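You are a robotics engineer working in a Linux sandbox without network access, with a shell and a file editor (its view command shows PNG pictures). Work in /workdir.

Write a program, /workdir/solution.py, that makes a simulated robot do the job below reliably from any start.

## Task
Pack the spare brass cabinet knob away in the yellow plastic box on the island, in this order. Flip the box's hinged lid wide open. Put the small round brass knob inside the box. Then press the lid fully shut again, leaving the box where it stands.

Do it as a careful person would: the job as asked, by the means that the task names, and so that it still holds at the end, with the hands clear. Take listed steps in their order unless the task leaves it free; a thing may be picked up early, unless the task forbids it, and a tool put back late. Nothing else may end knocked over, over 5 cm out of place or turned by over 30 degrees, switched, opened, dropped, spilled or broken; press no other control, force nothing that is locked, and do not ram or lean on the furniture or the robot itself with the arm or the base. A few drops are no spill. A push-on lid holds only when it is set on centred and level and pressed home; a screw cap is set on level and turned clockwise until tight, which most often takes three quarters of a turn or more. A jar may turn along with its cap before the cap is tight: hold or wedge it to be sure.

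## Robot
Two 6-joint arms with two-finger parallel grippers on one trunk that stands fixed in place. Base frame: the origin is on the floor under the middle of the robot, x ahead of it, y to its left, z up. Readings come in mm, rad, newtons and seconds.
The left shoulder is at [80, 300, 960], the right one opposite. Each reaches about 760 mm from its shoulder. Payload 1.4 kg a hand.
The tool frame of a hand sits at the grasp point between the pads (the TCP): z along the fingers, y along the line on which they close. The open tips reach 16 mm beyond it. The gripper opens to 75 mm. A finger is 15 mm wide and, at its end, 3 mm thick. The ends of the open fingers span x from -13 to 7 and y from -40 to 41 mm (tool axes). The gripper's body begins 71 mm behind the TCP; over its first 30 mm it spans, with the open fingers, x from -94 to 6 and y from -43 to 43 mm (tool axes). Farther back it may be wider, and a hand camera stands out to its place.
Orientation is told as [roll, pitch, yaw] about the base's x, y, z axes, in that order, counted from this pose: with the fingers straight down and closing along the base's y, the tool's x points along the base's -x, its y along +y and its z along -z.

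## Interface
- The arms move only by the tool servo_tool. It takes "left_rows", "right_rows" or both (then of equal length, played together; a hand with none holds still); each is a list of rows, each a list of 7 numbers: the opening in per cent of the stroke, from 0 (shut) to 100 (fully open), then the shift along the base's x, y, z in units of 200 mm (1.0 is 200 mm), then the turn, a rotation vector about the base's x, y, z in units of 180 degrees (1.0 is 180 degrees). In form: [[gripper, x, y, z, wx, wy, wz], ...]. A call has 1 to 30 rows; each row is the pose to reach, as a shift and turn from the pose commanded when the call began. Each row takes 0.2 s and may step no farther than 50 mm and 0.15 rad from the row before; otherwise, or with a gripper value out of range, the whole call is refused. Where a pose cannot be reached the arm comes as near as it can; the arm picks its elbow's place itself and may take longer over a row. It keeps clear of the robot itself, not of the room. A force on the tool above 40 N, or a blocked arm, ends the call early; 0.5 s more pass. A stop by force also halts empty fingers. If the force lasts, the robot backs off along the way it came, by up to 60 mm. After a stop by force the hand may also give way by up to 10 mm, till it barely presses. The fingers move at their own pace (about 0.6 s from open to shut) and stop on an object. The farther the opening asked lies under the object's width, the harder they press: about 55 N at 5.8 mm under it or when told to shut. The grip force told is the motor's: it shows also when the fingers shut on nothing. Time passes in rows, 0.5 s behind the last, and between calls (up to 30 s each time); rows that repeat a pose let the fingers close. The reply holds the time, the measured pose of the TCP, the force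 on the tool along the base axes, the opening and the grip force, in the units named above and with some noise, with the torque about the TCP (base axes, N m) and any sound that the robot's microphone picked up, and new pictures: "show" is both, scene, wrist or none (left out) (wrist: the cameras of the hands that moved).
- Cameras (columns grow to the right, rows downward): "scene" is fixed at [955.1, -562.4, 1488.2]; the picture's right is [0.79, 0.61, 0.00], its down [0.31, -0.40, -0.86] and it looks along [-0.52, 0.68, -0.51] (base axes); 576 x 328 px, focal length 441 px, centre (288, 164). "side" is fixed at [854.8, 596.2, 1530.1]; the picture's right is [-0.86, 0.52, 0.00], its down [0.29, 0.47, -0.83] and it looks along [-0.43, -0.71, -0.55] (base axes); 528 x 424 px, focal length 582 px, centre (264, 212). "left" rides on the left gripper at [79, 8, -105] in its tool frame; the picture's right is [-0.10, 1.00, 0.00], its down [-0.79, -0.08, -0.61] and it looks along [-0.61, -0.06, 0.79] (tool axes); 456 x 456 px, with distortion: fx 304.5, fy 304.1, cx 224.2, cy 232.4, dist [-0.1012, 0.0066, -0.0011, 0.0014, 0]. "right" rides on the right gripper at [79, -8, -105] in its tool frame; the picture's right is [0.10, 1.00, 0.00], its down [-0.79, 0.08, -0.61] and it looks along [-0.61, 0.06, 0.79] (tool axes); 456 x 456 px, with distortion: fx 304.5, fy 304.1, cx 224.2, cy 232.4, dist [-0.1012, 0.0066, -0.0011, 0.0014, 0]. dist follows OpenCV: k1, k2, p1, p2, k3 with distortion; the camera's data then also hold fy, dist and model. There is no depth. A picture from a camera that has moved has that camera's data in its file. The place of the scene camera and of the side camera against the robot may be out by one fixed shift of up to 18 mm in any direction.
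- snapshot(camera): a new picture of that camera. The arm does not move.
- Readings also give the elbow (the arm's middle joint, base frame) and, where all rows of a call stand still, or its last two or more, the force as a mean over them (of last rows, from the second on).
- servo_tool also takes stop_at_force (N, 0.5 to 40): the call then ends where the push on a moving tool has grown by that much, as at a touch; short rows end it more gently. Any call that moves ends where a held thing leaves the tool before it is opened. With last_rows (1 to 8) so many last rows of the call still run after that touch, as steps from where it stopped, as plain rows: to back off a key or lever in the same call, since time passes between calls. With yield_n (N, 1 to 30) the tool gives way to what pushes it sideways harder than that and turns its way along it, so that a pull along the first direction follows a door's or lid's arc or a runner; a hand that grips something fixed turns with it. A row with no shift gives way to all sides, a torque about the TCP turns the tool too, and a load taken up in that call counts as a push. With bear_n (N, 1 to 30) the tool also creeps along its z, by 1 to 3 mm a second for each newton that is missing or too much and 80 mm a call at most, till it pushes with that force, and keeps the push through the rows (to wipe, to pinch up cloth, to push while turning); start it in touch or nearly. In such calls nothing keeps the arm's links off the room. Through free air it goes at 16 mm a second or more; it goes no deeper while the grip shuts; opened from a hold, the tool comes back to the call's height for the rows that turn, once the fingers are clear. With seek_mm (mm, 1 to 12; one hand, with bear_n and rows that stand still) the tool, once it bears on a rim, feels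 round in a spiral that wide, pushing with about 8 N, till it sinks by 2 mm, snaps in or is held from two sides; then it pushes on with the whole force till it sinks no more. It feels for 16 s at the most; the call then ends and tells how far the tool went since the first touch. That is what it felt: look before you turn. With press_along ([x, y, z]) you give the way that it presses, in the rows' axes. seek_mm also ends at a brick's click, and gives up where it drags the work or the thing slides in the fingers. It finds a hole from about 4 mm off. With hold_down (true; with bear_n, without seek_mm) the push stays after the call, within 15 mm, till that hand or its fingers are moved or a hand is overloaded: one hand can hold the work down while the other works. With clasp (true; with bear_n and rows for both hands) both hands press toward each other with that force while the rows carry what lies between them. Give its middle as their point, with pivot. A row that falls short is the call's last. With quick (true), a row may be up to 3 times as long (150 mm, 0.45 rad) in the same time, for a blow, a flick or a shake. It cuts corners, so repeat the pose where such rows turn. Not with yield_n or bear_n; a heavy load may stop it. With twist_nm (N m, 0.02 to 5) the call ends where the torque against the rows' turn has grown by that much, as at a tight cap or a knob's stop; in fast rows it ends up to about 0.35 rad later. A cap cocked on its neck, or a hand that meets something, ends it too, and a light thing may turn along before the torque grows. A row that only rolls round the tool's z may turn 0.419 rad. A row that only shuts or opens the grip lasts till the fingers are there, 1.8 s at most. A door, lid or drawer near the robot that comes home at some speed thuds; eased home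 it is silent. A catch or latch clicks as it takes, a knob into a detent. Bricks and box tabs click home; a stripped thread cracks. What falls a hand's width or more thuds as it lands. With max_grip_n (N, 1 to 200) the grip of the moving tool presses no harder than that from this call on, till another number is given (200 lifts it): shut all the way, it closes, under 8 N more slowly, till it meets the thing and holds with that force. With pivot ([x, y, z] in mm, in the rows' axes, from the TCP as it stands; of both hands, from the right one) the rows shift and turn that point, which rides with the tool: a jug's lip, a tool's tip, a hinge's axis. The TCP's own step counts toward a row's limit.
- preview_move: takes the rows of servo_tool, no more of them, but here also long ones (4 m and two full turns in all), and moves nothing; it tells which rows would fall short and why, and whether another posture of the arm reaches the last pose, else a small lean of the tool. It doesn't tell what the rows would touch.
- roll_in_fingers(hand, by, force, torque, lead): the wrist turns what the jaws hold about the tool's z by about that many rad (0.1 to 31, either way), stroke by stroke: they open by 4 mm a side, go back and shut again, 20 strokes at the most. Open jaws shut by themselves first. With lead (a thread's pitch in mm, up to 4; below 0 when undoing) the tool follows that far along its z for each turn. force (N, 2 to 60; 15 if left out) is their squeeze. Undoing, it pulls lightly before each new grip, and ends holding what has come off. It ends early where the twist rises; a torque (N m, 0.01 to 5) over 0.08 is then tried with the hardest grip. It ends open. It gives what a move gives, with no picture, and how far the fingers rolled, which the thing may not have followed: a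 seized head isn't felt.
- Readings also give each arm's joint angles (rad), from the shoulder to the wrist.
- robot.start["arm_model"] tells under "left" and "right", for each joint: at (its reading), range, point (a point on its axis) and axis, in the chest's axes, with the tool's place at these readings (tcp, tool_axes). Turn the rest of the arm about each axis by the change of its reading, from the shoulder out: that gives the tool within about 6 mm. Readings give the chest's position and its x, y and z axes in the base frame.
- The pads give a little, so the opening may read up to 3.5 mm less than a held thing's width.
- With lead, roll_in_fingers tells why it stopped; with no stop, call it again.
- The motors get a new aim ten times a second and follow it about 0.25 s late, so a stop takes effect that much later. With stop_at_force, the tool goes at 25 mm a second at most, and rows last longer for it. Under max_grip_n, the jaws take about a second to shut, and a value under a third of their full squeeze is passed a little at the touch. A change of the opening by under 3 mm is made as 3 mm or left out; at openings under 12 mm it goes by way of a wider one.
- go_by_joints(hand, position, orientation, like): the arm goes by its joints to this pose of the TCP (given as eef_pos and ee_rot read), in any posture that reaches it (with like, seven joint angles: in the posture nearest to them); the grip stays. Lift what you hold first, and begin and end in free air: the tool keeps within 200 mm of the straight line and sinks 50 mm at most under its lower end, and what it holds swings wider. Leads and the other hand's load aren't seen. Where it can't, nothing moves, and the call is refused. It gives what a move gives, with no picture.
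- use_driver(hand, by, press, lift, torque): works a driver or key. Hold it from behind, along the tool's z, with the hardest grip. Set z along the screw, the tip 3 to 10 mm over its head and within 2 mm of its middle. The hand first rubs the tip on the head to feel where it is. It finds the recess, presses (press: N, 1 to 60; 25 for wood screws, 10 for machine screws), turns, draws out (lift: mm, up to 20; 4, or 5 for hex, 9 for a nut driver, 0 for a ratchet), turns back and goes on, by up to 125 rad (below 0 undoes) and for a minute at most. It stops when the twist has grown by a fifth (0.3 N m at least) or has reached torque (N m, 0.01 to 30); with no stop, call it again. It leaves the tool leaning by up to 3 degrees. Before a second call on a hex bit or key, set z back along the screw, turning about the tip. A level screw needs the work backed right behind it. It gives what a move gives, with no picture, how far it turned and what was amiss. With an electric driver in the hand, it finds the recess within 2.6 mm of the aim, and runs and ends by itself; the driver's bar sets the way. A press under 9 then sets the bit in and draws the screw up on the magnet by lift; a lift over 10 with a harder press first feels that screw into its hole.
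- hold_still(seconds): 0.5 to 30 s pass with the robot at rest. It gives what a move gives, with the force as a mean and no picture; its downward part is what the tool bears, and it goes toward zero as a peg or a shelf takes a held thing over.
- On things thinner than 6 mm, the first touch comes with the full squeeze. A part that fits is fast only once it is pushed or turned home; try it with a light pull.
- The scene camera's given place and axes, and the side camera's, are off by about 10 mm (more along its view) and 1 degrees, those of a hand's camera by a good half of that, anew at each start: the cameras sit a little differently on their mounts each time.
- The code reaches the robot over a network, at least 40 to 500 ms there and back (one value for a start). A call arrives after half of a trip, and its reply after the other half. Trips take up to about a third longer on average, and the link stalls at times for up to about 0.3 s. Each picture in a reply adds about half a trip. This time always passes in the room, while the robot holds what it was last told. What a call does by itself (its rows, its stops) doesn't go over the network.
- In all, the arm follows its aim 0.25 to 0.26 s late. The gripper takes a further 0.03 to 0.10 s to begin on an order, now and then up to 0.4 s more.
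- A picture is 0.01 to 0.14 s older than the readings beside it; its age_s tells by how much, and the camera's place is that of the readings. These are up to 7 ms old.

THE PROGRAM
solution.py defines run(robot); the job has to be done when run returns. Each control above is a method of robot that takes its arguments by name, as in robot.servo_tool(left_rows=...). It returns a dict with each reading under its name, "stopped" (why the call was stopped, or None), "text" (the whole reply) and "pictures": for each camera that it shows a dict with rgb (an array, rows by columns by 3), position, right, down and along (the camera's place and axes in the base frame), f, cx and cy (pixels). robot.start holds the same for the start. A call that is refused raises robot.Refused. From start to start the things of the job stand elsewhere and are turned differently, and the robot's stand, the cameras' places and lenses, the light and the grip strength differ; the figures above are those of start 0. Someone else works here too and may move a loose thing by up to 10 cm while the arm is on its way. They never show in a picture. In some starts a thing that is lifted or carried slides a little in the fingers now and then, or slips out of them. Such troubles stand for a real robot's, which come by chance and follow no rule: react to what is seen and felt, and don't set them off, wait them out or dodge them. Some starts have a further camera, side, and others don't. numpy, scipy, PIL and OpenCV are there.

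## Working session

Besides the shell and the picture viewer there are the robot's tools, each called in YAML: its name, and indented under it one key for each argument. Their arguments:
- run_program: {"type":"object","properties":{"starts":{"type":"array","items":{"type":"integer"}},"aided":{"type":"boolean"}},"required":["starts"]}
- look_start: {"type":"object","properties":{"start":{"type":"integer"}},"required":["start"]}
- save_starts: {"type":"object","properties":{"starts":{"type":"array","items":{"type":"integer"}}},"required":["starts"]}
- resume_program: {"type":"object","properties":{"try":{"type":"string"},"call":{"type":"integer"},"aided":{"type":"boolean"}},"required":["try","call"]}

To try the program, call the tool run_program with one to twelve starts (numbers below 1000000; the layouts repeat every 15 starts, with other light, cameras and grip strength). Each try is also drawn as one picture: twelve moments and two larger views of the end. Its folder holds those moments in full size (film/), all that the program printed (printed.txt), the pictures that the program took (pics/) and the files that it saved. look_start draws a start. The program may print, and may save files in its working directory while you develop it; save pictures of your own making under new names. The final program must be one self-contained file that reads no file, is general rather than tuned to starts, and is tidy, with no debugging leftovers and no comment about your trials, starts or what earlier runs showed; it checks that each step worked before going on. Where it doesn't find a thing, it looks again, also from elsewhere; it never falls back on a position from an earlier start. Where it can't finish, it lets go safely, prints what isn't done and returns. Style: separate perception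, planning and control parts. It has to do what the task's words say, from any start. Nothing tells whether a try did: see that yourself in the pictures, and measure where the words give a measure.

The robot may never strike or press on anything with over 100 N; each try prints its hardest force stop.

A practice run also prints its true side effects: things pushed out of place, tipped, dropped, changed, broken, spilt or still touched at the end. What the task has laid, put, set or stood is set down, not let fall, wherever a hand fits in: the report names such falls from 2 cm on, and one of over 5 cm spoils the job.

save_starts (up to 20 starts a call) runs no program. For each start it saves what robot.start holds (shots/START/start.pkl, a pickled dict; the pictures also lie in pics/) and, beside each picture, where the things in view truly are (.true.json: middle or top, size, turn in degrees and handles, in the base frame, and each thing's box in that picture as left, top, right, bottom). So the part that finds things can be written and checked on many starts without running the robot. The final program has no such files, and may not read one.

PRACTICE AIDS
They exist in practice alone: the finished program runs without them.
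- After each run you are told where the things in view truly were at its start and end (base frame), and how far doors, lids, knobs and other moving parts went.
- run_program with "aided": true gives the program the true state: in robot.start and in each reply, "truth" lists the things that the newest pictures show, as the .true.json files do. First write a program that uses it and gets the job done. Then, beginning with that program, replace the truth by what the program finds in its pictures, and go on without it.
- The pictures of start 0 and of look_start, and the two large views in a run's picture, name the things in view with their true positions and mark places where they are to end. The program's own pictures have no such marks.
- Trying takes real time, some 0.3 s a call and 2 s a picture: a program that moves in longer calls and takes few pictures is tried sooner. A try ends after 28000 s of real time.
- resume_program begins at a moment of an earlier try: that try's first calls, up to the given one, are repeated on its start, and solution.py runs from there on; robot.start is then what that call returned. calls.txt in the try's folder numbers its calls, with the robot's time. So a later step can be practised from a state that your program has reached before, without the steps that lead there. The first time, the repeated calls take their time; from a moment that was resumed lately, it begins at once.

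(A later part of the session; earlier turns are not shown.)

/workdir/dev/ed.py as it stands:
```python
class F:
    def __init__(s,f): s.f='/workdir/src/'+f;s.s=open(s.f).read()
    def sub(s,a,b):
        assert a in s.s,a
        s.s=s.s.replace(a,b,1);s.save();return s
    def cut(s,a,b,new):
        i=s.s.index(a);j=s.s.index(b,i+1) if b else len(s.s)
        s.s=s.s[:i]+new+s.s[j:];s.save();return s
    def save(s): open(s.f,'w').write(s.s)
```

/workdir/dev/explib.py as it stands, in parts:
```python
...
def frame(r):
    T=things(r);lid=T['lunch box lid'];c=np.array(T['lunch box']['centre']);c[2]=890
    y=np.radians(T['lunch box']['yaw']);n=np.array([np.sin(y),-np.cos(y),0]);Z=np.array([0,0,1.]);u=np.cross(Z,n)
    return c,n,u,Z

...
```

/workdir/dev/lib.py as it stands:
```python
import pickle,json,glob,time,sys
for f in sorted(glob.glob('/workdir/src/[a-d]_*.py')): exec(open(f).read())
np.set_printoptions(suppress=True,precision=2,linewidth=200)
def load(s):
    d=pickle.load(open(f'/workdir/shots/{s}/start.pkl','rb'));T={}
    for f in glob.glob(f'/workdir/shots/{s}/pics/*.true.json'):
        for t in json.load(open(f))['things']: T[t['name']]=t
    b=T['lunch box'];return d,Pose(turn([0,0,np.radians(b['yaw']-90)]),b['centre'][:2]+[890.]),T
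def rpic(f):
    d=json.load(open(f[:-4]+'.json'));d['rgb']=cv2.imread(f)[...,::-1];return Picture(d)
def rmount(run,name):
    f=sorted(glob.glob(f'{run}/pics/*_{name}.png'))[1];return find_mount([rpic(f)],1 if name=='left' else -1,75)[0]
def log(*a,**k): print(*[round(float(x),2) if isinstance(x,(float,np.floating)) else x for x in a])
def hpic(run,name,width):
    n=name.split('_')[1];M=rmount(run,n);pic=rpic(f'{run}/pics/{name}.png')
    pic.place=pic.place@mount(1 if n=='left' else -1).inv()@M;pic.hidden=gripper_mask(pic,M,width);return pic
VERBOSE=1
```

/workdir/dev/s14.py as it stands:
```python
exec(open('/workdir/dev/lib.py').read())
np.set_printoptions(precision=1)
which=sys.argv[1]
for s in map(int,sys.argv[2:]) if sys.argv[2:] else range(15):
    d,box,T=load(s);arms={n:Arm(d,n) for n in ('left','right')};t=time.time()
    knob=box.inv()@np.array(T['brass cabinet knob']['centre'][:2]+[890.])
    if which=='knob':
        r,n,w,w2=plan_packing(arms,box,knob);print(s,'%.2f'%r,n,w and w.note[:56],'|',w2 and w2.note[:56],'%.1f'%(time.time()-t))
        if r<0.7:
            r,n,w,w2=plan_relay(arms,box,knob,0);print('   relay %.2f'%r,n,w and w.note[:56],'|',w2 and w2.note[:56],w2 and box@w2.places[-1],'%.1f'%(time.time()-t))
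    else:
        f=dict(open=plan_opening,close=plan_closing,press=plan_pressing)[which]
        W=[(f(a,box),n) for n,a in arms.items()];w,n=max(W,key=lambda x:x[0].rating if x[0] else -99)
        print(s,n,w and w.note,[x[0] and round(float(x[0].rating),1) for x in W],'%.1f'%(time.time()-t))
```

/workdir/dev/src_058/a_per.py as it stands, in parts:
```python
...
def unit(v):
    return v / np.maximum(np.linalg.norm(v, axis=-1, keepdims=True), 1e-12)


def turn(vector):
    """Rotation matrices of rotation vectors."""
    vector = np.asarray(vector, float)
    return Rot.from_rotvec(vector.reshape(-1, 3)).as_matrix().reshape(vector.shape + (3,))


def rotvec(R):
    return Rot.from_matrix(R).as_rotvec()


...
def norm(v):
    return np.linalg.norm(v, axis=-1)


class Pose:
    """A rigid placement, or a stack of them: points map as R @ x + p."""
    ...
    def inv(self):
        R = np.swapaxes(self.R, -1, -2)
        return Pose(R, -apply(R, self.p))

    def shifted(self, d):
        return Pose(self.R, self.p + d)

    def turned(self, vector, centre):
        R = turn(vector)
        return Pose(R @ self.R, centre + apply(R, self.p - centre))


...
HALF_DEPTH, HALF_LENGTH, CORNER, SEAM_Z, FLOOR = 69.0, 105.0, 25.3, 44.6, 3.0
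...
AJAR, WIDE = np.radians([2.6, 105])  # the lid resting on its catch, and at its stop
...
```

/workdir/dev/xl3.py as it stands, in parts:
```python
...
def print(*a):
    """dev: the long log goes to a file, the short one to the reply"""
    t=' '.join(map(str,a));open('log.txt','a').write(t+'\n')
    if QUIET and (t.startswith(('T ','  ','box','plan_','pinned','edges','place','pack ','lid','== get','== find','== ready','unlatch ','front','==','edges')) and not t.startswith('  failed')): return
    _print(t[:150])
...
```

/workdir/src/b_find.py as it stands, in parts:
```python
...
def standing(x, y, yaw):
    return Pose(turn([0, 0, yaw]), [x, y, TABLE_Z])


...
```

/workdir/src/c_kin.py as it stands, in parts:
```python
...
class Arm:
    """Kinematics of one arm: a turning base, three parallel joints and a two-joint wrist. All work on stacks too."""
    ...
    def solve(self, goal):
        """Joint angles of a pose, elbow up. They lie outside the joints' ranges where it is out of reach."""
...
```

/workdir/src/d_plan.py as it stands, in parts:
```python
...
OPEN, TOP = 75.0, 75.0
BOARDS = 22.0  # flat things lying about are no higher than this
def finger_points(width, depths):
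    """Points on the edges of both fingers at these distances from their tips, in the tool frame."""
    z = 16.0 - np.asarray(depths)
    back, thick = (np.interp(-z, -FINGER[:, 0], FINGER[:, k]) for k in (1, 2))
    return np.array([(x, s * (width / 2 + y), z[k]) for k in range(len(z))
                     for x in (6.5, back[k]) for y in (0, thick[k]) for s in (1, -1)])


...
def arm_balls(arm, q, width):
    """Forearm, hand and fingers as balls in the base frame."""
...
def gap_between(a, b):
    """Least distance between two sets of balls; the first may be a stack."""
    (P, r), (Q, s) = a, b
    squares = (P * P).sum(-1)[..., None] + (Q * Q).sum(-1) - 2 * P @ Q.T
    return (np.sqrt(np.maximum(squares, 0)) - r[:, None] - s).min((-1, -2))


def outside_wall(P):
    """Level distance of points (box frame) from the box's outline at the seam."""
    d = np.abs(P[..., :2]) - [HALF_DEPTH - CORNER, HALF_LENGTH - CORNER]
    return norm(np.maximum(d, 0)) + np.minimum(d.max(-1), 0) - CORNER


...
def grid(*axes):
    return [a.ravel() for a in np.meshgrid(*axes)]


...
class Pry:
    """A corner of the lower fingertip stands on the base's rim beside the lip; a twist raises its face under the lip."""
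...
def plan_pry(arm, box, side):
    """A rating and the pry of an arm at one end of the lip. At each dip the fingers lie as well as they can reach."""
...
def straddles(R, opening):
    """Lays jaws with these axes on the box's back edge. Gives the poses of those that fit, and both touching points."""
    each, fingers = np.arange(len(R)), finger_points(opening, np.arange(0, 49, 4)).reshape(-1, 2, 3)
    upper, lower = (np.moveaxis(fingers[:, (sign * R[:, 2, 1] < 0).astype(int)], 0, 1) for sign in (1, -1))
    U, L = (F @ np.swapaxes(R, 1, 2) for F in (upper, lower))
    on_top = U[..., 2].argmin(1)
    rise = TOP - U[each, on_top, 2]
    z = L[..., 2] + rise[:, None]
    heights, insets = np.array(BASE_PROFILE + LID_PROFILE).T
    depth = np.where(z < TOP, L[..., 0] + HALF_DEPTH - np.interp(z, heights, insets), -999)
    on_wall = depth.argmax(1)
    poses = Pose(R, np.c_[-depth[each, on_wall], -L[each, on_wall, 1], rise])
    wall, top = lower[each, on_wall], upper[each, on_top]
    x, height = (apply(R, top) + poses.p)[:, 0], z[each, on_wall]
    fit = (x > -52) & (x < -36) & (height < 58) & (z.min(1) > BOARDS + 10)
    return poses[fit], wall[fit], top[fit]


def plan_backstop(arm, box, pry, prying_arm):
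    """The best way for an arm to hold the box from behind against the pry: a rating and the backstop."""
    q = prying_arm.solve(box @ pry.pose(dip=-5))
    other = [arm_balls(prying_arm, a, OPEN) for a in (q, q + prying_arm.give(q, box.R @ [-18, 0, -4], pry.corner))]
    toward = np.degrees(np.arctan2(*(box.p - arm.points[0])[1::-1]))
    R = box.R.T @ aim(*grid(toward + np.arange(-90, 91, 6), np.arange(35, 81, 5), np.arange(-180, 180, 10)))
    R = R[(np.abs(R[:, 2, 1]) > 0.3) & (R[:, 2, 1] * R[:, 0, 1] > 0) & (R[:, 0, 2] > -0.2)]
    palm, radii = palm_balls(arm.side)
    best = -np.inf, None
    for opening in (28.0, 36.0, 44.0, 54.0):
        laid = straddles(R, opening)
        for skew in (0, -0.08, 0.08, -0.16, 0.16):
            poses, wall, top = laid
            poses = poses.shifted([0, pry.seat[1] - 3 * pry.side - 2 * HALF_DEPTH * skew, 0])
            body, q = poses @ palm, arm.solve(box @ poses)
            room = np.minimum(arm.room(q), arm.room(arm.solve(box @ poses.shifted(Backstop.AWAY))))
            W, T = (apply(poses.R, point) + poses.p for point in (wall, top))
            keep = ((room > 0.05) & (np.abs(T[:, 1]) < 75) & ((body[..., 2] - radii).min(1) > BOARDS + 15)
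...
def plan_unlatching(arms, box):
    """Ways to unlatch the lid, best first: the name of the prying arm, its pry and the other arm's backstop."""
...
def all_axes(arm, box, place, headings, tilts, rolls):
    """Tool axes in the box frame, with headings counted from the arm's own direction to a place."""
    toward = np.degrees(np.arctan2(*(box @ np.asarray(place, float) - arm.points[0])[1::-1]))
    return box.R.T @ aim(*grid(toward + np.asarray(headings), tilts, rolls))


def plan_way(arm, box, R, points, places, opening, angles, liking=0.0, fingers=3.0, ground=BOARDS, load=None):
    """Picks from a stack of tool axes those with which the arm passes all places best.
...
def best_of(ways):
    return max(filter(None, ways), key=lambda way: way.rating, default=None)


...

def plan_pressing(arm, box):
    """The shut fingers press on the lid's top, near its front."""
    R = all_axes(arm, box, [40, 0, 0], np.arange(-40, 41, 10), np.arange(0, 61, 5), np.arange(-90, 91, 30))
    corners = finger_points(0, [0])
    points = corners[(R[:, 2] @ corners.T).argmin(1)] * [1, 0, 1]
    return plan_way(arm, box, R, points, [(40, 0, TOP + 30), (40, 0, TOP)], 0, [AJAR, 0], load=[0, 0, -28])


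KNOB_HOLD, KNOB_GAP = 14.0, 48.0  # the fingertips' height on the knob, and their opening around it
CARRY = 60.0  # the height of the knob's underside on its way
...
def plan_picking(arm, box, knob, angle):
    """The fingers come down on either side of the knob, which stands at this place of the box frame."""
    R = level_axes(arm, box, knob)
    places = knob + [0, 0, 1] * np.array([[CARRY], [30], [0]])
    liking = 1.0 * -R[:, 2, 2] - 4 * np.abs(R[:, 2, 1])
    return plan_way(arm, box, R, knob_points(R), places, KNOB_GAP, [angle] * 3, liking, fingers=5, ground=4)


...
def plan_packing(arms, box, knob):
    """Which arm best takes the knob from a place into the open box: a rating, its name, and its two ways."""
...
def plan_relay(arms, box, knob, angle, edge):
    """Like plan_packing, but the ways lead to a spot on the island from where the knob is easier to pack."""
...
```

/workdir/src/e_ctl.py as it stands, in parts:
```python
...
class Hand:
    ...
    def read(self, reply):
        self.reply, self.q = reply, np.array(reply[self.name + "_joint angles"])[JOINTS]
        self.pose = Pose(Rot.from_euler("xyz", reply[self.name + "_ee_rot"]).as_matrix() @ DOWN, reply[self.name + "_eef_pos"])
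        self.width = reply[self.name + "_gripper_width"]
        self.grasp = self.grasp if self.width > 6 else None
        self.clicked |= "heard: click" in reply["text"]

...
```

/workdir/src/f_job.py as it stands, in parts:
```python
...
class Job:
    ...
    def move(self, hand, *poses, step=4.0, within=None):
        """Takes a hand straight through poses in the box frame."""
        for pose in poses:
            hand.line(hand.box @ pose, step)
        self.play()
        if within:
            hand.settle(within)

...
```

```bash
cd /workdir && cat > dev/s17.py <<'EOF'
exec(open('/workdir/dev/lib.py').read())
np.set_printoptions(precision=1)
d,box,T=load(0);arms={n:Arm(d,n) for n in ('left','right')}
print(T['brass cabinet knob'],T['lunch box'])
for x,y in ((660,-89),(683,-89),(695,-87),(707,-83),(720,-83),(740,-83),(760,-83),(700,0),(760,-300),(780,-300),(800,-300)):
    knob=box.inv()@np.array([x,y,890.])
    for a in (0,WIDE):
        w=plan_picking(arms['right'],box,knob,a)
        print(x,y,round(np.hypot(x-80,y+300)),round(a,1),w and w.note)
EOF
python3 dev/s17.py; for s in 0 15; do python3 - <<EOF
exec(open('/workdir/dev/lib.py').read())
d,box,T=load($s);print($s,T['brass cabinet knob']['centre'],box.p)
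EOF
done; grep -l . runs/*start0/log.txt | tail -1; python3 - <<'EOF'
exec(open('/workdir/dev/lib.py').read())
for s in range(15):
    d,box,T=load(s);k=np.array(T['brass cabinet knob']['centre']);print(s,k,box.p,round(min(np.hypot(k[0]-80,k[1]-300),np.hypot(k[0]-80,k[1]+300))),round(norm(k[:2]-box.p[:2])), [ (n,t['centre'] if 'centre' in t else None) for n,t in T.items() if n not in('brass cabinet knob','lunch box','lunch box lid')])
EOF
```

```text
{'name': 'brass cabinet knob', 'centre': [683.0, -89.0, 903.0], 'size': [32.0, 32.0, 26.0], 'yaw': 7.0, 'tilt': 0, 'foot_top_z': [890.0, 916.0]} {'name': 'lunch box', 'centre': [601.0, 80.0, 911.0], 'size': [210.0, 138.0, 43.0], 'yaw': -143.0, 'tilt': 0, 'foot_top_z': [890.0, 933.0], 'box': [-17, 382, 111, 477]}
660 -89 617 0 r 2.63 room 0.47 spare 33 clear 43 low 14 tilt 53 z [-0.2 -0.8 -0.6] y [ 1.  -0.3  0. ] at [-170.5   54.6    0. ]
660 -89 617 1.8 None
683 -89 639 0 r 2.28 room 0.38 spare 25 clear 55 low 6 tilt 56 z [-0.3 -0.8 -0.6] y [ 0.9 -0.3  0. ] at [-184.3   36.2    0. ]
683 -89 639 1.8 r 1.19 room 0.25 spare 16 clear 9 low 5 tilt 56 z [-0.  -0.8 -0.6] y [ 1.  -0.1  0.1] at [-184.3   36.2    0. ]
695 -87 651 0 r 2.05 room 0.22 spare 14 clear 60 low 6 tilt 56 z [-0.3 -0.8 -0.6] y [ 0.9 -0.3  0. ] at [-189.9   25.4    0. ]
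695 -87 651 1.8 r 0.82 room 0.08 spare 7 clear 8 low 6 tilt 56 z [-0.  -0.8 -0.6] y [ 1. -0.  0.] at [-189.9   25.4    0. ]
707 -83 663 0 None
707 -83 663 1.8 None
720 -83 676 0 None
720 -83 676 1.8 None
740 -83 695 0 None
740 -83 695 1.8 None
760 -83 714 0 None
760 -83 714 1.8 None
700 0 689 0 None
700 0 689 1.8 None
760 -300 680 0 None
760 -300 680 1.8 None
780 -300 700 0 None
780 -300 700 1.8 None
800 -300 720 0 None
800 -300 720 1.8 None
0 [683.0, -89.0, 903.0] [601.  80. 890.]
15 [683.0, -89.0, 903.0] [601.  80. 890.]
0 [683. -89. 903.] [601.  80. 890.] 639 188 [('shelf edge with loose banding', [810.0, 350.0, 899.0]), ('undrilled drawer front', [840.0, -320.0, 899.0])]
1 [ 563. -275.  903.] [489. 128. 890.] 484 410 [('shelf edge with loose banding', [710.0, 350.0, 899.0]), ('undrilled drawer front', [740.0, -320.0, 899.0])]
2 [ 580. -242.  903.] [510.  90. 890.] 503 339 [('shelf edge with loose banding', [710.0, 250.0, 899.0])]
3 [ 545. -100.  903.] [493. 145. 890.] 506 250 [('shelf edge with loose banding', [710.0, 350.0, 899.0]), ('undrilled drawer front', [740.0, -320.0, 899.0])]
4 [ 570. -206.  903.] [440. -30. 890.] 499 219 [('shelf edge with loose banding', [710.0, 350.0, 899.0]), ('undrilled drawer front', [740.0, -320.0, 899.0])]
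5 [ 534. -195.  903.] [536.   8. 890.] 466 203 []
6 [ 486. -128.  903.] [515.  65. 890.] 441 195 [('shelf edge with loose banding', [710.0, 300.0, 899.0]), ('undrilled drawer front', [740.0, -370.0, 899.0])]
7 [ 512. -326.  903.] [622.  88. 890.] 433 428 [('shelf edge with loose banding', [810.0, 250.0, 899.0])]
8 [ 513. -233.  903.] [454.  -8. 890.] 438 233 [('shelf edge with loose banding', [710.0, 350.0, 899.0]), ('undrilled drawer front', [740.0, -320.0, 899.0])]
9 [ 437. -201.  903.] [531.  29. 890.] 370 248 []
10 [486. -77. 903.] [520.  82. 890.] 463 163 [('shelf edge with loose banding', [710.0, 350.0, 899.0]), ('undrilled drawer front', [740.0, -320.0, 899.0])]
11 [ 567. -279.  903.] [516. -68. 890.] 487 217 [('shelf edge with loose banding', [710.0, 350.0, 899.0]), ('undrilled drawer front', [740.0, -320.0, 899.0])]
12 [ 451. -317.  903.] [519. -75. 890.] 371 251 [('shelf edge with loose banding', [710.0, 300.0, 899.0]), ('undrilled drawer front', [740.0, -370.0, 899.0])]
13 [652. -89. 903.] [591.  82. 890.] 610 182 [('shelf edge with loose banding', [810.0, 350.0, 899.0]), ('undrilled drawer front', [840.0, -320.0, 899.0])]
14 [486. -21. 903.] [499. 220. 890.] 493 241 []grep: runs/*start0/log.txt: No such file or directory
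```

```bash
cd /workdir && grep -l "has moved\|not where it was" runs/*/log.txt runs/*/printed.txt 2>/dev/null | head -20; ls runs/066_start30; grep -h -i "someone\|moved by" -r runs/*/*.txt | sort | uniq -c | head; cat > dev/s18.py <<'EOF'
exec(open('/workdir/dev/lib.py').read())
np.set_printoptions(precision=1)
d,box,T=load(0);arms={n:Arm(d,n) for n in ('left','right')}
rng=np.random.default_rng(int(sys.argv[1]));out=[]
for i in range(int(sys.argv[2])):
    e=rng.choice([350,350,350,400,450]);x=e+rng.uniform(88,175);y=rng.uniform(-90,225);f=rng.uniform(70,292)
    box=standing(x,y,np.radians(f));t=time.time()
    w=plan_unlatching(arms,box);r=w[0][0] if w else -9
    o=[max((v.rating for v in (p(a,box) for a in arms.values()) if v),default=-9) for p in (plan_opening,plan_closing,plan_pressing)]
    out.append((e,x,y,f,r,*o))
    if r<-0.3 or min(o)<0: print(e,round(x),round(y),round(f),'%.2f'%r,np.array(o),'%.1f'%(time.time()-t),flush=True)
np.save(f'/workdir/dev/cov{sys.argv[1]}.npy',out)
EOF
(OMP_NUM_THREADS=1 python3 dev/s18.py 1 60 > dev/cov1.txt &) ; OMP_NUM_THREADS=1 timeout 500 python3 dev/s18.py 2 60; sleep 5; cat dev/cov1.txt
```

```text
runs/049_start20/log.txt
runs/049_start24/log.txt
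runs/052_start20/log.txt
runs/052_start24/log.txt
runs/054_start26/log.txt
runs/059_start23/log.txt
runs/059_start27/log.txt
runs/062_start19/log.txt
runs/062_start21/log.txt
runs/062_start26/log.txt
runs/047_start1/printed.txt
runs/048_start1/printed.txt
runs/049_start20/printed.txt
runs/049_start24/printed.txt
runs/052_start20/printed.txt
runs/052_start24/printed.txt
runs/054_start26/printed.txt
runs/059_start23/printed.txt
runs/059_start27/printed.txt
calls.txt
film
film.png
log.txt
pics
printed.txt
solution.py
trace.txt
450 562 117 195 -9.00 [2.  1.  1.2] 1.6
400 570 146 198 -9.00 [2.1 1.  1.3] 1.5
450 605 -70 111 0.77 [-9.   1.8  0.7] 1.2
450 586 160 160 -9.00 [2.2 1.  1.2] 1.6
450 623 101 285 -1.34 [-0.7  2.   0.6] 1.2
350 483 123 179 -9.00 [2.2 1.1 1.6] 2.1
400 549 -1 178 -9.00 [2.1 0.7 1.1] 1.7
350 516 -13 174 -9.00 [2.1 1.2 1.2] 1.7
350 480 219 283 0.98 [-9.   2.   1.5] 1.2
350 461 175 183 -9.00 [2.2 1.  1.6] 2.3
350 513 186 175 -9.00 [2.2 0.7 1.6] 1.9
450 580 192 164 -9.00 [2.2 0.3 1.3] 1.6
400 551 116 166 -9.00 [2.2 1.1 1.3] 1.7
450 607 149 203 -9.00 [2.  1.1 1.1] 1.4
400 568 127 181 -9.00 [ 2.2 -9.   1.3] 1.6
450 602 -31 157 -0.54 [1.7 1.1 0.8] 1.1
450 592 128 186 -9.00 [ 2.2 -9.   1.1] 1.4
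450 624 149 150 -9.00 [1.9 1.  1. ] 1.2
400 554 -82 169 -9.00 [2.  1.  1.2] 1.7
```

```bash
cd /workdir && cat > dev/s19.py <<'EOF'
exec(open('/workdir/dev/lib.py').read())
np.set_printoptions(precision=1)
d,box,T=load(0);arms={n:Arm(d,n) for n in ('left','right')}
print(np.round(arms['left'].limits,2).tolist())
for x,y,f in ((483,123,179),(562,117,195),(586,160,160),(549,-1,178),(461,175,183),(624,149,150),(489,128,202),(520,82,205)):
    box=standing(x,y,np.radians(f));print(x,y,f)
    for name,other in (('left','right'),('right','left')):
        for side in (1,-1):
            r,pry=plan_pry(arms[name],box,side)
            b=plan_backstop(arms[other],box,pry or Pry(side),arms[name])
            print('  ',name,side,'%.2f'%r,pry and (len(pry.dips),pry.tilts[3],pry.yaws[3]),'| %.2f'%b[0],b[1] and b[1].note)
EOF
python3 dev/s19.py
```

```text
[[-2.58, 3.02], [-1.54, 2.06], [0.49, 3.05], [-1.54, 1.51], [0.03, 3.11], [-2.06, 2.06]]
483 123 179
   left 1 -1.06 (5, np.float64(67.5), np.float64(8.5)) | -1.00 room 0.13 spare 25 lead 110 gap 45 w 36.0 skew -0.16 cl 2.3 W [-68.6  60.6  49.1] T [-45.8  50.3  75. ] z [-0.  -0.9 -0.3]
   left -1 0.70 (9, np.float64(57.0), np.float64(13.0)) | -inf None
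   right 1 0.70 (9, np.float64(57.0), np.float64(13.0)) | -inf None
   right -1 -inf None | -inf None
562 117 195
   left 1 -inf None | -inf None
   left -1 0.70 (9, np.float64(57.0), np.float64(13.0)) | -inf None
   right 1 0.70 (9, np.float64(57.0), np.float64(13.0)) | -inf None
   right -1 -0.33 (6, np.float64(61.5), np.float64(8.5)) | -inf None
586 160 160
   left 1 0.70 (9, np.float64(57.0), np.float64(13.0)) | -inf None
   left -1 0.68 (9, np.float64(57.0), np.float64(13.0)) | -inf None
   right 1 -0.49 (9, np.float64(61.5), np.float64(23.5)) | -inf None
   right -1 -inf None | -inf None
549 -1 178
   left 1 -1.53 (5, np.float64(72.0), np.float64(8.5)) | -inf None
   left -1 0.70 (9, np.float64(57.0), np.float64(13.0)) | -inf None
   right 1 0.70 (9, np.float64(57.0), np.float64(13.0)) | -inf None
   right -1 -inf None | -inf None
461 175 183
   left 1 -1.34 (5, np.float64(67.5), np.float64(7.0)) | -inf None
   left -1 0.70 (9, np.float64(57.0), np.float64(13.0)) | -inf None
   right 1 0.70 (9, np.float64(57.0), np.float64(13.0)) | -inf None
   right -1 -inf None | -inf None
624 149 150
   left 1 0.70 (9, np.float64(57.0), np.float64(13.0)) | -inf None
   left -1 0.34 (7, np.float64(57.0), np.float64(13.0)) | -inf None
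   right 1 -inf None | -inf None
   right -1 -inf None | -inf None
489 128 202
   left 1 -inf None | -inf None
   left -1 0.70 (9, np.float64(57.0), np.float64(13.0)) | -inf None
   right 1 0.70 (9, np.float64(57.0), np.float64(13.0)) | -0.19 room 0.56 spare 60 lead 114 gap 27 w 36.0 skew 0 cl 1.9 W [-68.5  38.5  49.5] T [-51.9  57.6  75. ] z [-0.1  0.8 -0.6]
   right -1 -0.23 (6, np.float64(63.0), np.float64(10.0)) | 0.25 room 0.34 spare 62 lead 74 gap 45 w 44.0 skew 0 cl 1.4 W [-68.  -38.5  36.1] T [-51.2 -26.5  75. ] z [ 0.1  0.9 -0.3]
520 82 205
   left 1 -inf None | -inf None
   left -1 0.70 (9, np.float64(57.0), np.float64(13.0)) | -inf None
   right 1 0.70 (9, np.float64(57.0), np.float64(13.0)) | -0.19 room 0.32 spare 36 lead 126 gap 30 w 36.0 skew 0 cl 1.9 W [-68.5  38.5  49.5] T [-51.7  57.5  75. ] z [-0.1  0.8 -0.6]
   right -1 0.39 (8, np.float64(57.0), np.float64(13.0)) | 0.20 room 0.40 spare 65 lead 86 gap 48 w 44.0 skew 0 cl 1.4 W [-68.  -38.5  36.1] T [-51.1 -26.7  75. ] z [ 0.1  0.9 -0.3]
```

```bash
cd /workdir && cp -r src dev/src_066 && python3 - <<'EOF'
exec(open('dev/ed.py').read())
f=F('d_plan.py')
f.sub("fit = (x > -52) & (x < -36) & (height < 58) & (z.min(1) > BOARDS + 10)","fit = (x > -52) & (x < -36) & (height < 71) & (z.min(1) > BOARDS + 10) & (z.min(1) < 54)")
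f.sub("(R[:, 0, 2] > -0.2)]","(R[:, 0, 2] > np.minimum(-0.2, 0.7 * R[:, 2, 2]))]")
f.sub("np.arange(35, 81, 5), np.arange(-180, 180, 10)))","np.arange(30, 81, 5), np.arange(-180, 180, 10)))")
f.sub("for opening in (28.0, 36.0, 44.0, 54.0):","for opening in (28.0, 36.0, 44.0, 54.0, 66.0):")
EOF
python3 dev/s19.py
```

```text
[[-2.58, 3.02], [-1.54, 2.06], [0.49, 3.05], [-1.54, 1.51], [0.03, 3.11], [-2.06, 2.06]]
483 123 179
   left 1 -1.06 (5, np.float64(67.5), np.float64(8.5)) | -0.84 room 0.20 spare 28 lead 138 gap 19 w 36.0 skew 0 cl 3.9 W [-66.5  38.5  67.6] T [-49.1  -5.8  75. ] z [-0.2 -0.9 -0.4]
   left -1 0.70 (9, np.float64(57.0), np.float64(13.0)) | -inf None
   right 1 0.70 (9, np.float64(57.0), np.float64(13.0)) | -1.16 room 0.26 spare 40 lead 121 gap 7 w 44.0 skew 0.08 cl 4.0 W [-65.4  27.5  69.1] T [-50.3  73.   75. ] z [-0.3  0.6 -0.7]
   right -1 -inf None | -0.66 room 0.48 spare 59 lead 88 gap 9 w 36.0 skew 0 cl 3.9 W [-66.5 -38.5  67.6] T [-49.3   5.9  75. ] z [-0.2  0.9 -0.4]
562 117 195
   left 1 -inf None | -inf None
   left -1 0.70 (9, np.float64(57.0), np.float64(13.0)) | -inf None
   right 1 0.70 (9, np.float64(57.0), np.float64(13.0)) | -inf None
   right -1 -0.33 (6, np.float64(61.5), np.float64(8.5)) | -0.52 room 0.41 spare 44 lead 112 gap 25 w 36.0 skew 0 cl 4.0 W [-66.5 -38.5  67.6] T [-48.3   5.5  75. ] z [-0.2  0.9 -0.4]
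586 160 160
   left 1 0.70 (9, np.float64(57.0), np.float64(13.0)) | -inf None
   left -1 0.68 (9, np.float64(57.0), np.float64(13.0)) | -inf None
   right 1 -0.49 (9, np.float64(61.5), np.float64(23.5)) | -inf None
   right -1 -inf None | -inf None
549 -1 178
   left 1 -1.53 (5, np.float64(72.0), np.float64(8.5)) | -2.10 room 0.08 spare 24 lead 127 gap 14 w 54.0 skew -0.16 cl 4.8 W [-66.4  60.6  67.6] T [-37.1   5.6  75. ] z [-0.3 -0.8 -0.5]
   left -1 0.70 (9, np.float64(57.0), np.float64(13.0)) | -inf None
   right 1 0.70 (9, np.float64(57.0), np.float64(13.0)) | -inf None
   right -1 -inf None | -inf None
461 175 183
   left 1 -1.34 (5, np.float64(67.5), np.float64(7.0)) | -1.92 room 0.12 spare 24 lead 141 gap 13 w 44.0 skew -0.16 cl 4.8 W [-65.9  60.6  68.6] T [-37.5  14.6  75. ] z [-0.2 -0.9 -0.4]
   left -1 0.70 (9, np.float64(57.0), np.float64(13.0)) | -inf None
   right 1 0.70 (9, np.float64(57.0), np.float64(13.0)) | -0.65 room 0.14 spare 39 lead 95 gap 15 w 36.0 skew 0 cl 3.8 W [-66.5  38.5  66.7] T [-49.3  75.   75. ] z [-0.1  0.8 -0.6]
   right -1 -inf None | -0.57 room 0.16 spare 54 lead 83 gap 16 w 36.0 skew 0 cl 4.2 W [-66.5 -38.5  67. ] T [-44.8  -2.   75. ] z [-0.1  0.9 -0.5]
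624 149 150
   left 1 0.70 (9, np.float64(57.0), np.float64(13.0)) | -inf None
   left -1 0.34 (7, np.float64(57.0), np.float64(13.0)) | -inf None
   right 1 -inf None | -inf None
   right -1 -inf None | -inf None
489 128 202
   left 1 -inf None | -inf None
   left -1 0.70 (9, np.float64(57.0), np.float64(13.0)) | -inf None
   right 1 0.70 (9, np.float64(57.0), np.float64(13.0)) | -0.19 room 0.56 spare 60 lead 114 gap 27 w 36.0 skew 0 cl 1.9 W [-68.5  38.5  49.5] T [-51.9  57.6  75. ] z [-0.1  0.8 -0.6]
   right -1 -0.23 (6, np.float64(63.0), np.float64(10.0)) | 0.25 room 0.34 spare 62 lead 74 gap 45 w 44.0 skew 0 cl 1.4 W [-68.  -38.5  36.1] T [-51.2 -26.5  75. ] z [ 0.1  0.9 -0.3]
520 82 205
   left 1 -inf None | -inf None
   left -1 0.70 (9, np.float64(57.0), np.float64(13.0)) | -inf None
   right 1 0.70 (9, np.float64(57.0), np.float64(13.0)) | -0.19 room 0.32 spare 36 lead 126 gap 30 w 36.0 skew 0 cl 1.9 W [-68.5  38.5  49.5] T [-51.7  57.5  75. ] z [-0.1  0.8 -0.6]
   right -1 0.39 (8, np.float64(57.0), np.float64(13.0)) | 0.20 room 0.40 spare 65 lead 86 gap 48 w 44.0 skew 0 cl 1.4 W [-68.  -38.5  36.1] T [-51.1 -26.7  75. ] z [ 0.1  0.9 -0.3]
```

```bash
cd /workdir && cp dev/src_066/d_plan.py src/d_plan.py && cat > dev/s20.py <<'EOF'
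exec(open('/workdir/dev/lib.py').read())
np.set_printoptions(precision=2)
d,box,T=load(0);arms={n:Arm(d,n) for n in ('left','right')}
def ratings(box):
    w=plan_unlatching(arms,box);r=w[0][0] if w else -9
    return np.array([r]+[max((v.rating for v in (p(a,box) for a in arms.values()) if v),default=-9) for p in (plan_opening,plan_closing,plan_pressing)])
if sys.argv[1]=='known':
  for s in range(15):
    d,box,T=load(s);print(s,box.p[:2],round(np.degrees(np.arctan2(box.R[1,0],box.R[0,0]))%360),ratings(box))
else:
  for x in map(int,sys.argv[1:]):
    for y in (0,80,160,230):
      row=[]
      for f in range(60,301,10):
        w=plan_unlatching(arms,standing(x,y,np.radians(f)));row.append('%4.1f'%w[0][0] if w else '   .')
      print(x,'%3d'%y,' '.join(row),flush=True)
EOF
export OMP_NUM_THREADS=1; python3 dev/s20.py known; (python3 dev/s20.py 440 490 > dev/cov1.txt &); python3 dev/s20.py 540 590 630 > dev/cov2.txt; echo "        $(for f in $(seq 60 10 300); do printf '%4d ' $f; done)"; cat dev/cov1.txt dev/cov2.txt
```

```text
0 [601.  80.] 127 [0.71 1.97 1.72 0.99]
1 [489. 128.] 202 [0.51 2.2  1.28 1.5 ]
2 [510.  90.] 92 [1.04 2.01 2.04 1.37]
3 [493. 145.] 83 [0.86 1.9  2.04 1.48]
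4 [440. -30.] 80 [1.15 2.01 2.04 1.34]
5 [536.   8.] 238 [0.92 2.19 1.94 1.08]
6 [515.  65.] 107 [0.98 2.08 2.04 1.34]
7 [622.  88.] 141 [0.56 1.67 1.32 0.93]
8 [454.  -8.] 291 [1.   1.9  2.04 1.35]
9 [531.  29.] 217 [0.89 1.96 1.58 1.1 ]
10 [520.  82.] 205 [0.59 2.07 1.08 1.34]
11 [516. -68.] 75 [0.92 1.56 2.04 1.07]
12 [519. -75.] 279 [0.91 1.86 2.04 1.25]
13 [591.  82.] 153 [0.42 2.01 1.34 1.07]
14 [499. 220.] 239 [0.98 1.98 1.68 1.51]
          60   70   80   90  100  110  120  130  140  150  160  170  180  190  200  210  220  230  240  250  260  270  280  290  300 
440   0  0.7  1.1  1.1  1.1  1.1  1.1  1.0  1.0  1.0  0.9  0.5  0.4 -0.1  0.4  0.5  0.9  1.0  1.0  1.0  1.1  1.1  1.1  1.1  1.1  0.7
440  80 -0.3  0.9  1.1  1.1  1.1  1.0  1.0  1.0  0.9  0.9  0.7 -0.0 -0.2  0.5  0.6  0.9  1.0  1.0  1.1  1.1  1.1  1.1  1.1  1.1  0.9
440 160    . -0.2  0.9  1.1  1.0  1.0  1.0  0.9  0.9  0.8  0.8  0.6 -0.1  0.5  0.6  0.7  1.0  1.0  1.0  1.0  1.1  1.1  1.1  1.1  0.8
440 230    .    . -0.3  0.8  1.0  1.0  0.9  0.8  0.8  0.7  0.7  0.6    .  0.2  0.5  0.7  0.8  1.0  1.0  1.0  1.1  1.1  1.1  1.0  0.4
490   0 -0.1  0.9  1.1  1.1  1.1  1.0  1.0  1.0  0.9  0.9  0.5 -0.9    . -0.9  0.5  0.9  0.9  1.0  1.0  1.0  1.1  1.1  1.1  0.9 -0.1
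490  80    .  0.5  1.0  1.1  1.0  1.0  0.9  0.9  0.9  0.8  0.8  0.1    . -0.9  0.5  0.7  1.0  1.0  1.0  1.0  1.1  1.1  1.1  0.9  0.2
490 160    .    .  0.7  1.0  1.0  1.0  0.9  0.8  0.8  0.7  0.7  0.3    .    .  0.5  0.6  0.9  1.0  1.0  1.0  1.1  1.1  1.1  0.8 -0.1
490 230    .    .    .  0.7  0.9  0.9  0.8  0.7  0.7  0.6  0.6    .    .    .  0.1  0.6  0.8  0.9  1.0  1.0  1.1  1.1  0.9  0.6 -0.8
540   0    .  0.3  0.9  1.0  1.0  1.0  0.9  0.9  0.8  0.8  0.6    .    .    .  0.6  0.8  0.8  0.9  0.9  1.0  1.0  1.0  0.9  0.3    .
540  80    . -0.3  0.8  0.9  0.9  0.9  0.9  0.8  0.8  0.8  0.8    .    .    .  0.4  0.8  0.9  0.9  0.9  1.0  1.0  1.0  0.9  0.4    .
540 160    .    .  0.2  0.8  0.9  0.9  0.8  0.8  0.7  0.7  0.5    .    .    . -0.0  0.7  0.9  0.9  1.0  1.0  1.0  0.9  0.8  0.1    .
540 230    .    .    .  0.4  0.8  0.8  0.7  0.6  0.6  0.4    .    .    .    .    .  0.5  0.9  0.9  1.0  1.0  0.9  0.8  0.5 -0.7    .
590   0    . -1.1  0.3  0.7  0.8  0.8  0.8  0.8  0.8  0.8    .    .    .    .    .  0.8  0.8  0.8  0.8  0.8  0.8  0.7  0.3 -1.1    .
590  80    .    .  0.1  0.7  0.8  0.8  0.8  0.7  0.7  0.6    .    .    .    .    .  0.8  0.8  0.8  0.9  0.8  0.8  0.7  0.3 -1.0    .
590 160    .    . -0.7  0.5  0.8  0.7  0.7  0.6  0.6  0.2    .    .    .    .    .  0.6  0.9  0.9  0.9  0.8  0.8  0.5  0.0    .    .
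590 230    .    .    . -0.1  0.6  0.6  0.6  0.5  0.1    .    .    .    .    .    .    .  0.9  0.9  0.8  0.8  0.6  0.2 -0.9    .    .
630   0    .    . -0.7  0.3  0.6  0.7  0.7  0.7  0.7  0.5    .    .    .    .    .  0.5  0.7  0.7  0.7  0.7  0.6  0.3 -0.7    .    .
630  80    .    . -1.0  0.3  0.7  0.7  0.7  0.6  0.6 -0.2    .    .    .    .    . -0.1  0.8  0.8  0.7  0.7  0.6  0.2 -0.8    .    .
630 160    .    .    . -0.0  0.6  0.7  0.6  0.5 -0.0    .    .    .    .    .    .    .  0.7  0.8  0.7  0.6  0.4 -0.2 -1.4    .    .
630 230    .    .    . -1.0  0.2  0.5  0.3 -0.2    .    .    .    .    .    .    .    .  0.5  0.7  0.5  0.2 -0.2 -1.2    .    .    .
```

```bash
cd /workdir && python3 - <<'EOF'
exec(open('dev/ed.py').read())
f=F('d_plan.py')
f.sub('''KNOB_HOLD, KNOB_GAP =''','''def ease(arms, box):
    """How well the arms reach all that has to be done to the lid of a box standing so."""
    ratings = [best_of(planner(arm, box) for arm in arms.values()) for planner in (plan_opening, plan_closing, plan_pressing)]
    ways = all(ratings) and plan_unlatching(arms, box)
    return min(ways[0][0], *(np.array([way.rating for way in ratings]) - [0.7, 0.2, 0])) if ways else -np.inf


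def plan_clasping(arms, box, move):
    """A way for each hand's shut fingers to take the box between them and slide it to a pose of its own frame."""
    corners, pairs = finger_points(0, [0]), []
    for across, along in ((0, 58), (0, -58), (1, 22), (1, -22)):
        ways = []
        for arm in arms.values():
            out = np.eye(3)[across] * np.copysign(1, box.R[1, across]) * arm.side
            touch = out * ([HALF_DEPTH, HALF_LENGTH][across] - 1) + np.eye(3)[1 - across] * along + [0, 0, 36]
            near = touch + out * np.array([[30], [14], [0]]) + [[0, 0, 55], [0, 0, 0], [0, 0, 0]]
            R = all_axes(arm, box, touch, np.arange(-90, 91, 10), np.arange(30, 86, 5), np.arange(-180, 180, 30))
            square = np.minimum(-R[:, :, 2] @ out, -R[:, :, 2] @ move.R @ out)
            R, square = R[square > 0.3], square[square > 0.3]
            ways.append(plan_way(arm, box, R, corners[(out @ R @ corners.T).argmin(1)], np.vstack([near, move @ near[::-1]]),
                                 0, [0, 0, 0], np.minimum(square, 0.7) - 0.3 * (1 - across), ground=BOARDS + 6))
        pairs += [ways] if all(ways) else []
    return max(pairs, key=lambda ways: min(way.rating for way in ways), default=None)


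def plan_stand(arms, box, knob, edge, wanted):
    """The pose nearest to the box's own in which its lid can be worked with the wanted ease, or None."""
    inward = unit((sum(arm.points[0] for arm in arms.values()) / 2 - box.p) * [1, 1, 0])
    changes = zip(*grid([0, -12, 12, -22, 22, -32, 32, -42, 42], [0, 35, 70]))
    for degrees, pull in sorted(changes, key=lambda change: np.hypot(change[0] / 30, change[1] / 45))[1:]:
        goal = box.turned([0, 0, np.radians(degrees)], box.p).shifted(pull * inward)
        free = (not pull or goal.p[0] > edge + 80) and outside_wall(goal.inv() @ knob) > 35
        if free and ease(arms, goal) > wanted and plan_clasping(arms, box, box.inv() @ goal):
            return goal


KNOB_HOLD, KNOB_GAP =''')
EOF
cat > dev/s21.py <<'EOF'
exec(open('/workdir/dev/lib.py').read())
np.set_printoptions(precision=1)
d,box,T=load(0);arms={n:Arm(d,n) for n in ('left','right')}
rng=np.random.default_rng(int(sys.argv[1]))
for i in range(int(sys.argv[2])):
    e=rng.choice([350,350,350,400,450]);x=e+rng.uniform(88,175);y=rng.uniform(-90,225);f=rng.uniform(70,292)
    while 1:
        k=np.array([e+rng.uniform(85,235),rng.uniform(-330,-20),890])
        if 160<np.hypot(k[0]-x,k[1]-y)<430 and k[1]<y-150 and np.hypot(k[0]-80,k[1]+300)<645: break
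    box=standing(x,y,np.radians(f));t=time.time()
    r=ease(arms,box);o=f'{e} ({x:.0f},{y:.0f},{f:.0f}) k({k[0]:.0f},{k[1]:.0f}) ease {r:.2f}';show=0
    if r<0.2:
        show=1;g=plan_stand(arms,box,k,e,0.5)
        if g is None: print(o,'NO STAND',flush=True);continue
        m=box.inv()@g;w=plan_clasping(arms,box,m);w2=plan_clasping(arms,g,m.inv())
        o+=f' -> {norm(m.p):.0f}mm {np.degrees(rotvec(m.R)[2]):.0f}d clasp {[round(float(v.rating),1) for v in w]} {w[0].places[2]} back {w2 and [round(float(v.rating),1) for v in w2]}';box=g
    kk=(box.inv()@k)*[1,1,0];dr=plan_packing(arms,box,kk)[0]
    if dr<1:
        rl=plan_relay(arms,box,kk,0,e)[0];o+=f' direct {dr:.1f} relay {rl:.1f}';show|=max(dr,rl)<0.8
    if show: print(o,'%.0fs'%(time.time()-t),flush=True)
EOF
export OMP_NUM_THREADS=1; (python3 dev/s21.py 1 70 > dev/cov1.txt &) ; timeout 550 python3 dev/s21.py 2 70; sleep 15; cat dev/cov1.txt
```

```text
450 (615,124,259) k(632,-204) ease -inf -> 0mm -12d clasp [1.8, 2.3] [-68. -58.  36.] back [1.7, 2.3] direct -inf relay 1.7 11s
450 (584,-88,103) k(679,-312) ease -1.21 -> 0mm 22d clasp [2.3, 1.6] [68. 58. 36.] back [2.3, 1.5] 8s
400 (543,128,268) k(521,-283) ease -0.13 -> 0mm -22d clasp [2.1, 2.3] [-68. -58.  36.] back [2.0, 2.3] direct 1.0 relay 1.8 19s
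450 (569,-30,175) k(627,-242) ease -inf -> 0mm -22d clasp [2.2, 2.6] [  22. -104.   36.] back [2.0, 2.6] 8s
350 (490,222,284) k(525,-195) ease -inf -> 0mm -22d clasp [2.2, 2.3] [-68. -58.  36.] back [2.2, 2.3] direct 0.2 relay 1.9 47s
450 (595,204,148) k(676,-139) ease -inf NO STAND
350 (483,-9,167) k(451,-197) ease -0.58 -> 0mm -12d clasp [2.5, 2.6] [  22. -104.   36.] back [2.4, 2.6] 7s
350 (486,109,178) k(578,-89) ease -1.42 -> 0mm -12d clasp [2.6, 2.6] [  22. -104.   36.] back [2.5, 2.6] 7s
350 (459,-72,175) k(534,-261) ease 0.09 -> 0mm -12d clasp [2.6, 2.6] [  22. -104.   36.] back [2.6, 2.6] 7s
450 (547,184,161) k(617,-120) ease -inf -> 0mm -12d clasp [1.8, 2.6] [  22. -104.   36.] back None 5s
350 (522,176,185) k(491,-24) ease -inf -> 0mm -32d clasp [2.2, 2.6] [  22. -104.   36.] back [1.7, 2.6] 19s
400 (539,-26,191) k(515,-314) ease -0.62 -> 0mm 12d clasp [2.6, 2.3] [  22. -104.   36.] back [2.6, 2.2] 7s
350 (479,-21,171) k(532,-301) ease -1.05 -> 0mm -12d clasp [2.5, 2.6] [  22. -104.   36.] back [2.5, 2.6] 6s
350 (470,-27,185) k(535,-304) ease -inf -> 0mm 22d clasp [2.6, 2.5] [  22. -104.   36.] back [2.6, 2.4] 12s
450 (592,201,184) k(606,-153) ease -inf -> 35mm 32d clasp [2.5, 1.5] [  22. -104.   36.] back None direct -inf relay 1.8 31s
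350 (441,77,172) k(444,-131) ease -0.53 -> 0mm -12d clasp [2.6, 2.6] [  22. -104.   36.] back [2.5, 2.6] 8s
350 (513,186,175) k(532,-107) ease -inf -> 0mm -12d clasp [2.3, 2.6] [  22. -104.   36.] back [2.2, 2.6] 7s
350 (518,170,267) k(534,-254) ease -inf -> 0mm -12d clasp [2.2, 2.3] [-68. -58.  36.] back [2.1, 2.3] direct 0.8 relay 1.8 20s
350 (518,127,181) k(447,-179) ease -inf -> 0mm -22d clasp [2.3, 2.6] [  22. -104.   36.] back [2.2, 2.6] 10s
450 (611,33,286) k(613,-234) ease -0.97 -> 35mm -12d clasp [2.3, 2.0] [-68. -58.  36.] back [2.3, 2.1] 9s
450 (593,104,77) k(656,-86) ease -0.59 -> 0mm 12d clasp [2.1, 2.3] [68. 58. 36.] back [2.2, 2.3] 5s
400 (512,83,194) k(560,-198) ease -0.69 -> 0mm 12d clasp [2.6, 2.4] [  22. -104.   36.] back [2.6, 2.3] 7s
450 (569,81,165) k(639,-72) ease -0.72 -> 0mm -12d clasp [2.0, 2.6] [  22. -104.   36.] back [1.8, 2.6] direct -inf relay 1.8 9s
350 (460,-58,176) k(531,-211) ease -0.79 -> 0mm -12d clasp [2.6, 2.6] [  22. -104.   36.] back [2.6, 2.6] 7s
350 (463,208,284) k(483,-162) ease 0.05 -> 0mm -22d clasp [2.2, 2.3] [-68. -58.  36.] back [2.2, 2.3] 8s
350 (500,7,184) k(474,-209) ease -inf -> 0mm 22d clasp [2.6, 2.4] [  22. -104.   36.] back [2.6, 2.4] 13s
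```

```bash
cd /workdir && python3 - <<'EOF'
exec(open('dev/ed.py').read())
f=F('d_plan.py')
f.cut('def plan_pressing(arm, box):','def ease(arms, box):','''def plan_touching(arm, box, spots, force):
    """The shut fingers come down on the first of these spots of the lid's top, press, and leave from the last."""
    R = all_axes(arm, box, spots[0], np.arange(-40, 41, 10), np.arange(0, 71, 5), np.arange(-90, 91, 30))
    corners = finger_points(0, [0])
    points = corners[(R[:, 2] @ corners.T).argmin(1)] * [1, 0, 1]
    places = np.vstack([spots[0] + [0, 0, 30], spots])
    return plan_way(arm, box, R, points, places, 0, [AJAR, 0], load=[0, 0, -force])


def plan_pressing(arm, box):
    return plan_touching(arm, box, np.array([[40, 0, TOP]]), 28)


def plan_sliding(arms, box, move):
    """A way for each hand, to press on opposite corners of the lid and slide the box to a pose of its own frame."""
    pairs = []
    for corner in np.array([[36, 74, 0], [0, 78, 0], [-36, 74, 0]]):
        spots = [corner * np.copysign(1, box.R[1] @ corner) * arm.side + [0, 0, TOP] for arm in arms.values()]
        ways = [plan_touching(arm, box, np.array([spot, move @ spot]), 8) for arm, spot in zip(arms.values(), spots)]
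        if all(ways):
            balls = [[arm_balls(arm, arm.solve(box @ pose), 0) for pose in way.poses[1:]] for arm, way in zip(arms.values(), ways)]
            gap = min(gap_between(*both) for both in zip(*balls))
            pairs += [(min(way.rating for way in ways) + 0.02 * min(gap, 50), ways)] if gap > 15 else []
    return max(pairs, key=lambda pair: pair[0], default=(0, None))[1]


''')
f.cut('def plan_clasping(','def plan_stand(','')
f.sub("and plan_clasping(arms, box, box.inv() @ goal):","and plan_sliding(arms, box, box.inv() @ goal):")
EOF
sed -i 's/plan_clasping/plan_sliding/g; s/{w\[0\].places\[2\]}/{w[0].places[1]}/' dev/s21.py
cat > dev/s22.py <<'EOF'
exec(open('/workdir/dev/lib.py').read())
np.set_printoptions(precision=1)
d,box,T=load(0);arms={n:Arm(d,n) for n in ('left','right')}
for x in (440,520,590,630):
  for y in (0,120,220):
    row=[]
    for f in range(70,291,20):
        w=plan_sliding(arms,standing(x,y,np.radians(f)),Pose(turn([0,0,0.3])));row.append('%4.1f'%min(v.rating for v in w) if w else '   .')
    print(x,'%3d'%y,' '.join(row),flush=True)
EOF
python3 dev/s22.py; python3 dev/s14.py press | cut -c1-70
```

```text
440   0  1.7  1.7  1.8  1.8  1.9  1.9  1.9  1.9  1.8  1.7  1.7  1.8
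440 120  1.8  1.8  1.8  1.8  1.8  1.8  1.7  1.7  1.7  1.8  1.8  1.8
440 220  1.4  1.6  1.6  1.6  1.6  1.6  1.6  1.6  1.5  1.4  1.6  1.6
520   0  1.6  1.6  1.6  1.7  1.7  1.7  1.7  1.7  1.7  1.6  1.6  1.6
520 120  1.6  1.6  1.7  1.7  1.7  1.7  1.6  1.6  1.5  1.6  1.6  1.7
520 220  1.4  1.5  1.5  1.5  1.5  1.5  1.5  1.4  1.2  1.4  1.5  1.5
590   0  1.1  1.4  1.4  1.5  1.6  1.6  1.6  1.6  1.5  1.1  1.4  1.4
590 120  1.4  1.5  1.5  1.5  1.5  1.5  1.5  1.4  1.3  1.4  1.5  1.5
590 220  1.2  1.3  1.3  1.3  1.3  1.3  1.2  0.9    .  1.2  1.3  1.3
630   0  1.2  1.1  1.3  1.4  1.5  1.5  1.4  1.5  1.3  1.2  1.1  1.3
630 120  1.0  1.4  1.4  1.4  1.4  1.4  1.4  1.2  0.8  1.0  1.4  1.4
630 220  0.8  1.1  1.1  1.1  1.1  1.1  0.8    .    .  0.8  1.1  1.1
0 left r 0.99 room 0.48 spare 34 clear 14 low 89 tilt 40 z [-0.5 -0.4 
1 left r 1.50 room 0.21 spare 47 clear 15 low 119 tilt 20 z [-0.2  0.3
2 left r 1.37 room 0.28 spare 35 clear 15 low 112 tilt 30 z [ 0.1 -0.5
3 left r 1.48 room 0.21 spare 39 clear 16 low 123 tilt 25 z [-0.3 -0.3
4 left r 1.34 room 0.34 spare 38 clear 15 low 112 tilt 30 z [-0.1 -0.5
5 right r 1.08 room 0.49 spare 37 clear 13 low 77 tilt 45 z [-0.3  0.7
6 left r 1.34 room 0.34 spare 38 clear 15 low 112 tilt 30 z [-0.2 -0.5
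7 left r 0.93 room 0.51 spare 37 clear 13 low 77 tilt 45 z [-0.5 -0.5 
8 right r 1.36 room 0.28 spare 35 clear 15 low 112 tilt 30 z [ 0.2  0.
9 left r 1.10 room 0.47 spare 34 clear 14 low 89 tilt 40 z [ 0.1  0.6 
10 left r 1.34 room 0.34 spare 38 clear 15 low 112 tilt 30 z [-0.4  0.
11 right r 1.07 room 0.49 spare 35 clear 14 low 89 tilt 40 z [ 0.3 -0.
12 right r 1.25 room 0.39 spare 38 clear 15 low 101 tilt 35 z [-0.4  0
13 left r 1.07 room 0.53 spare 39 clear 14 low 89 tilt 40 z [-0.6 -0.3
14 left r 1.51 room 0.20 spare 48 clear 16 low 123 tilt 25 z [ 0.2  0.
```

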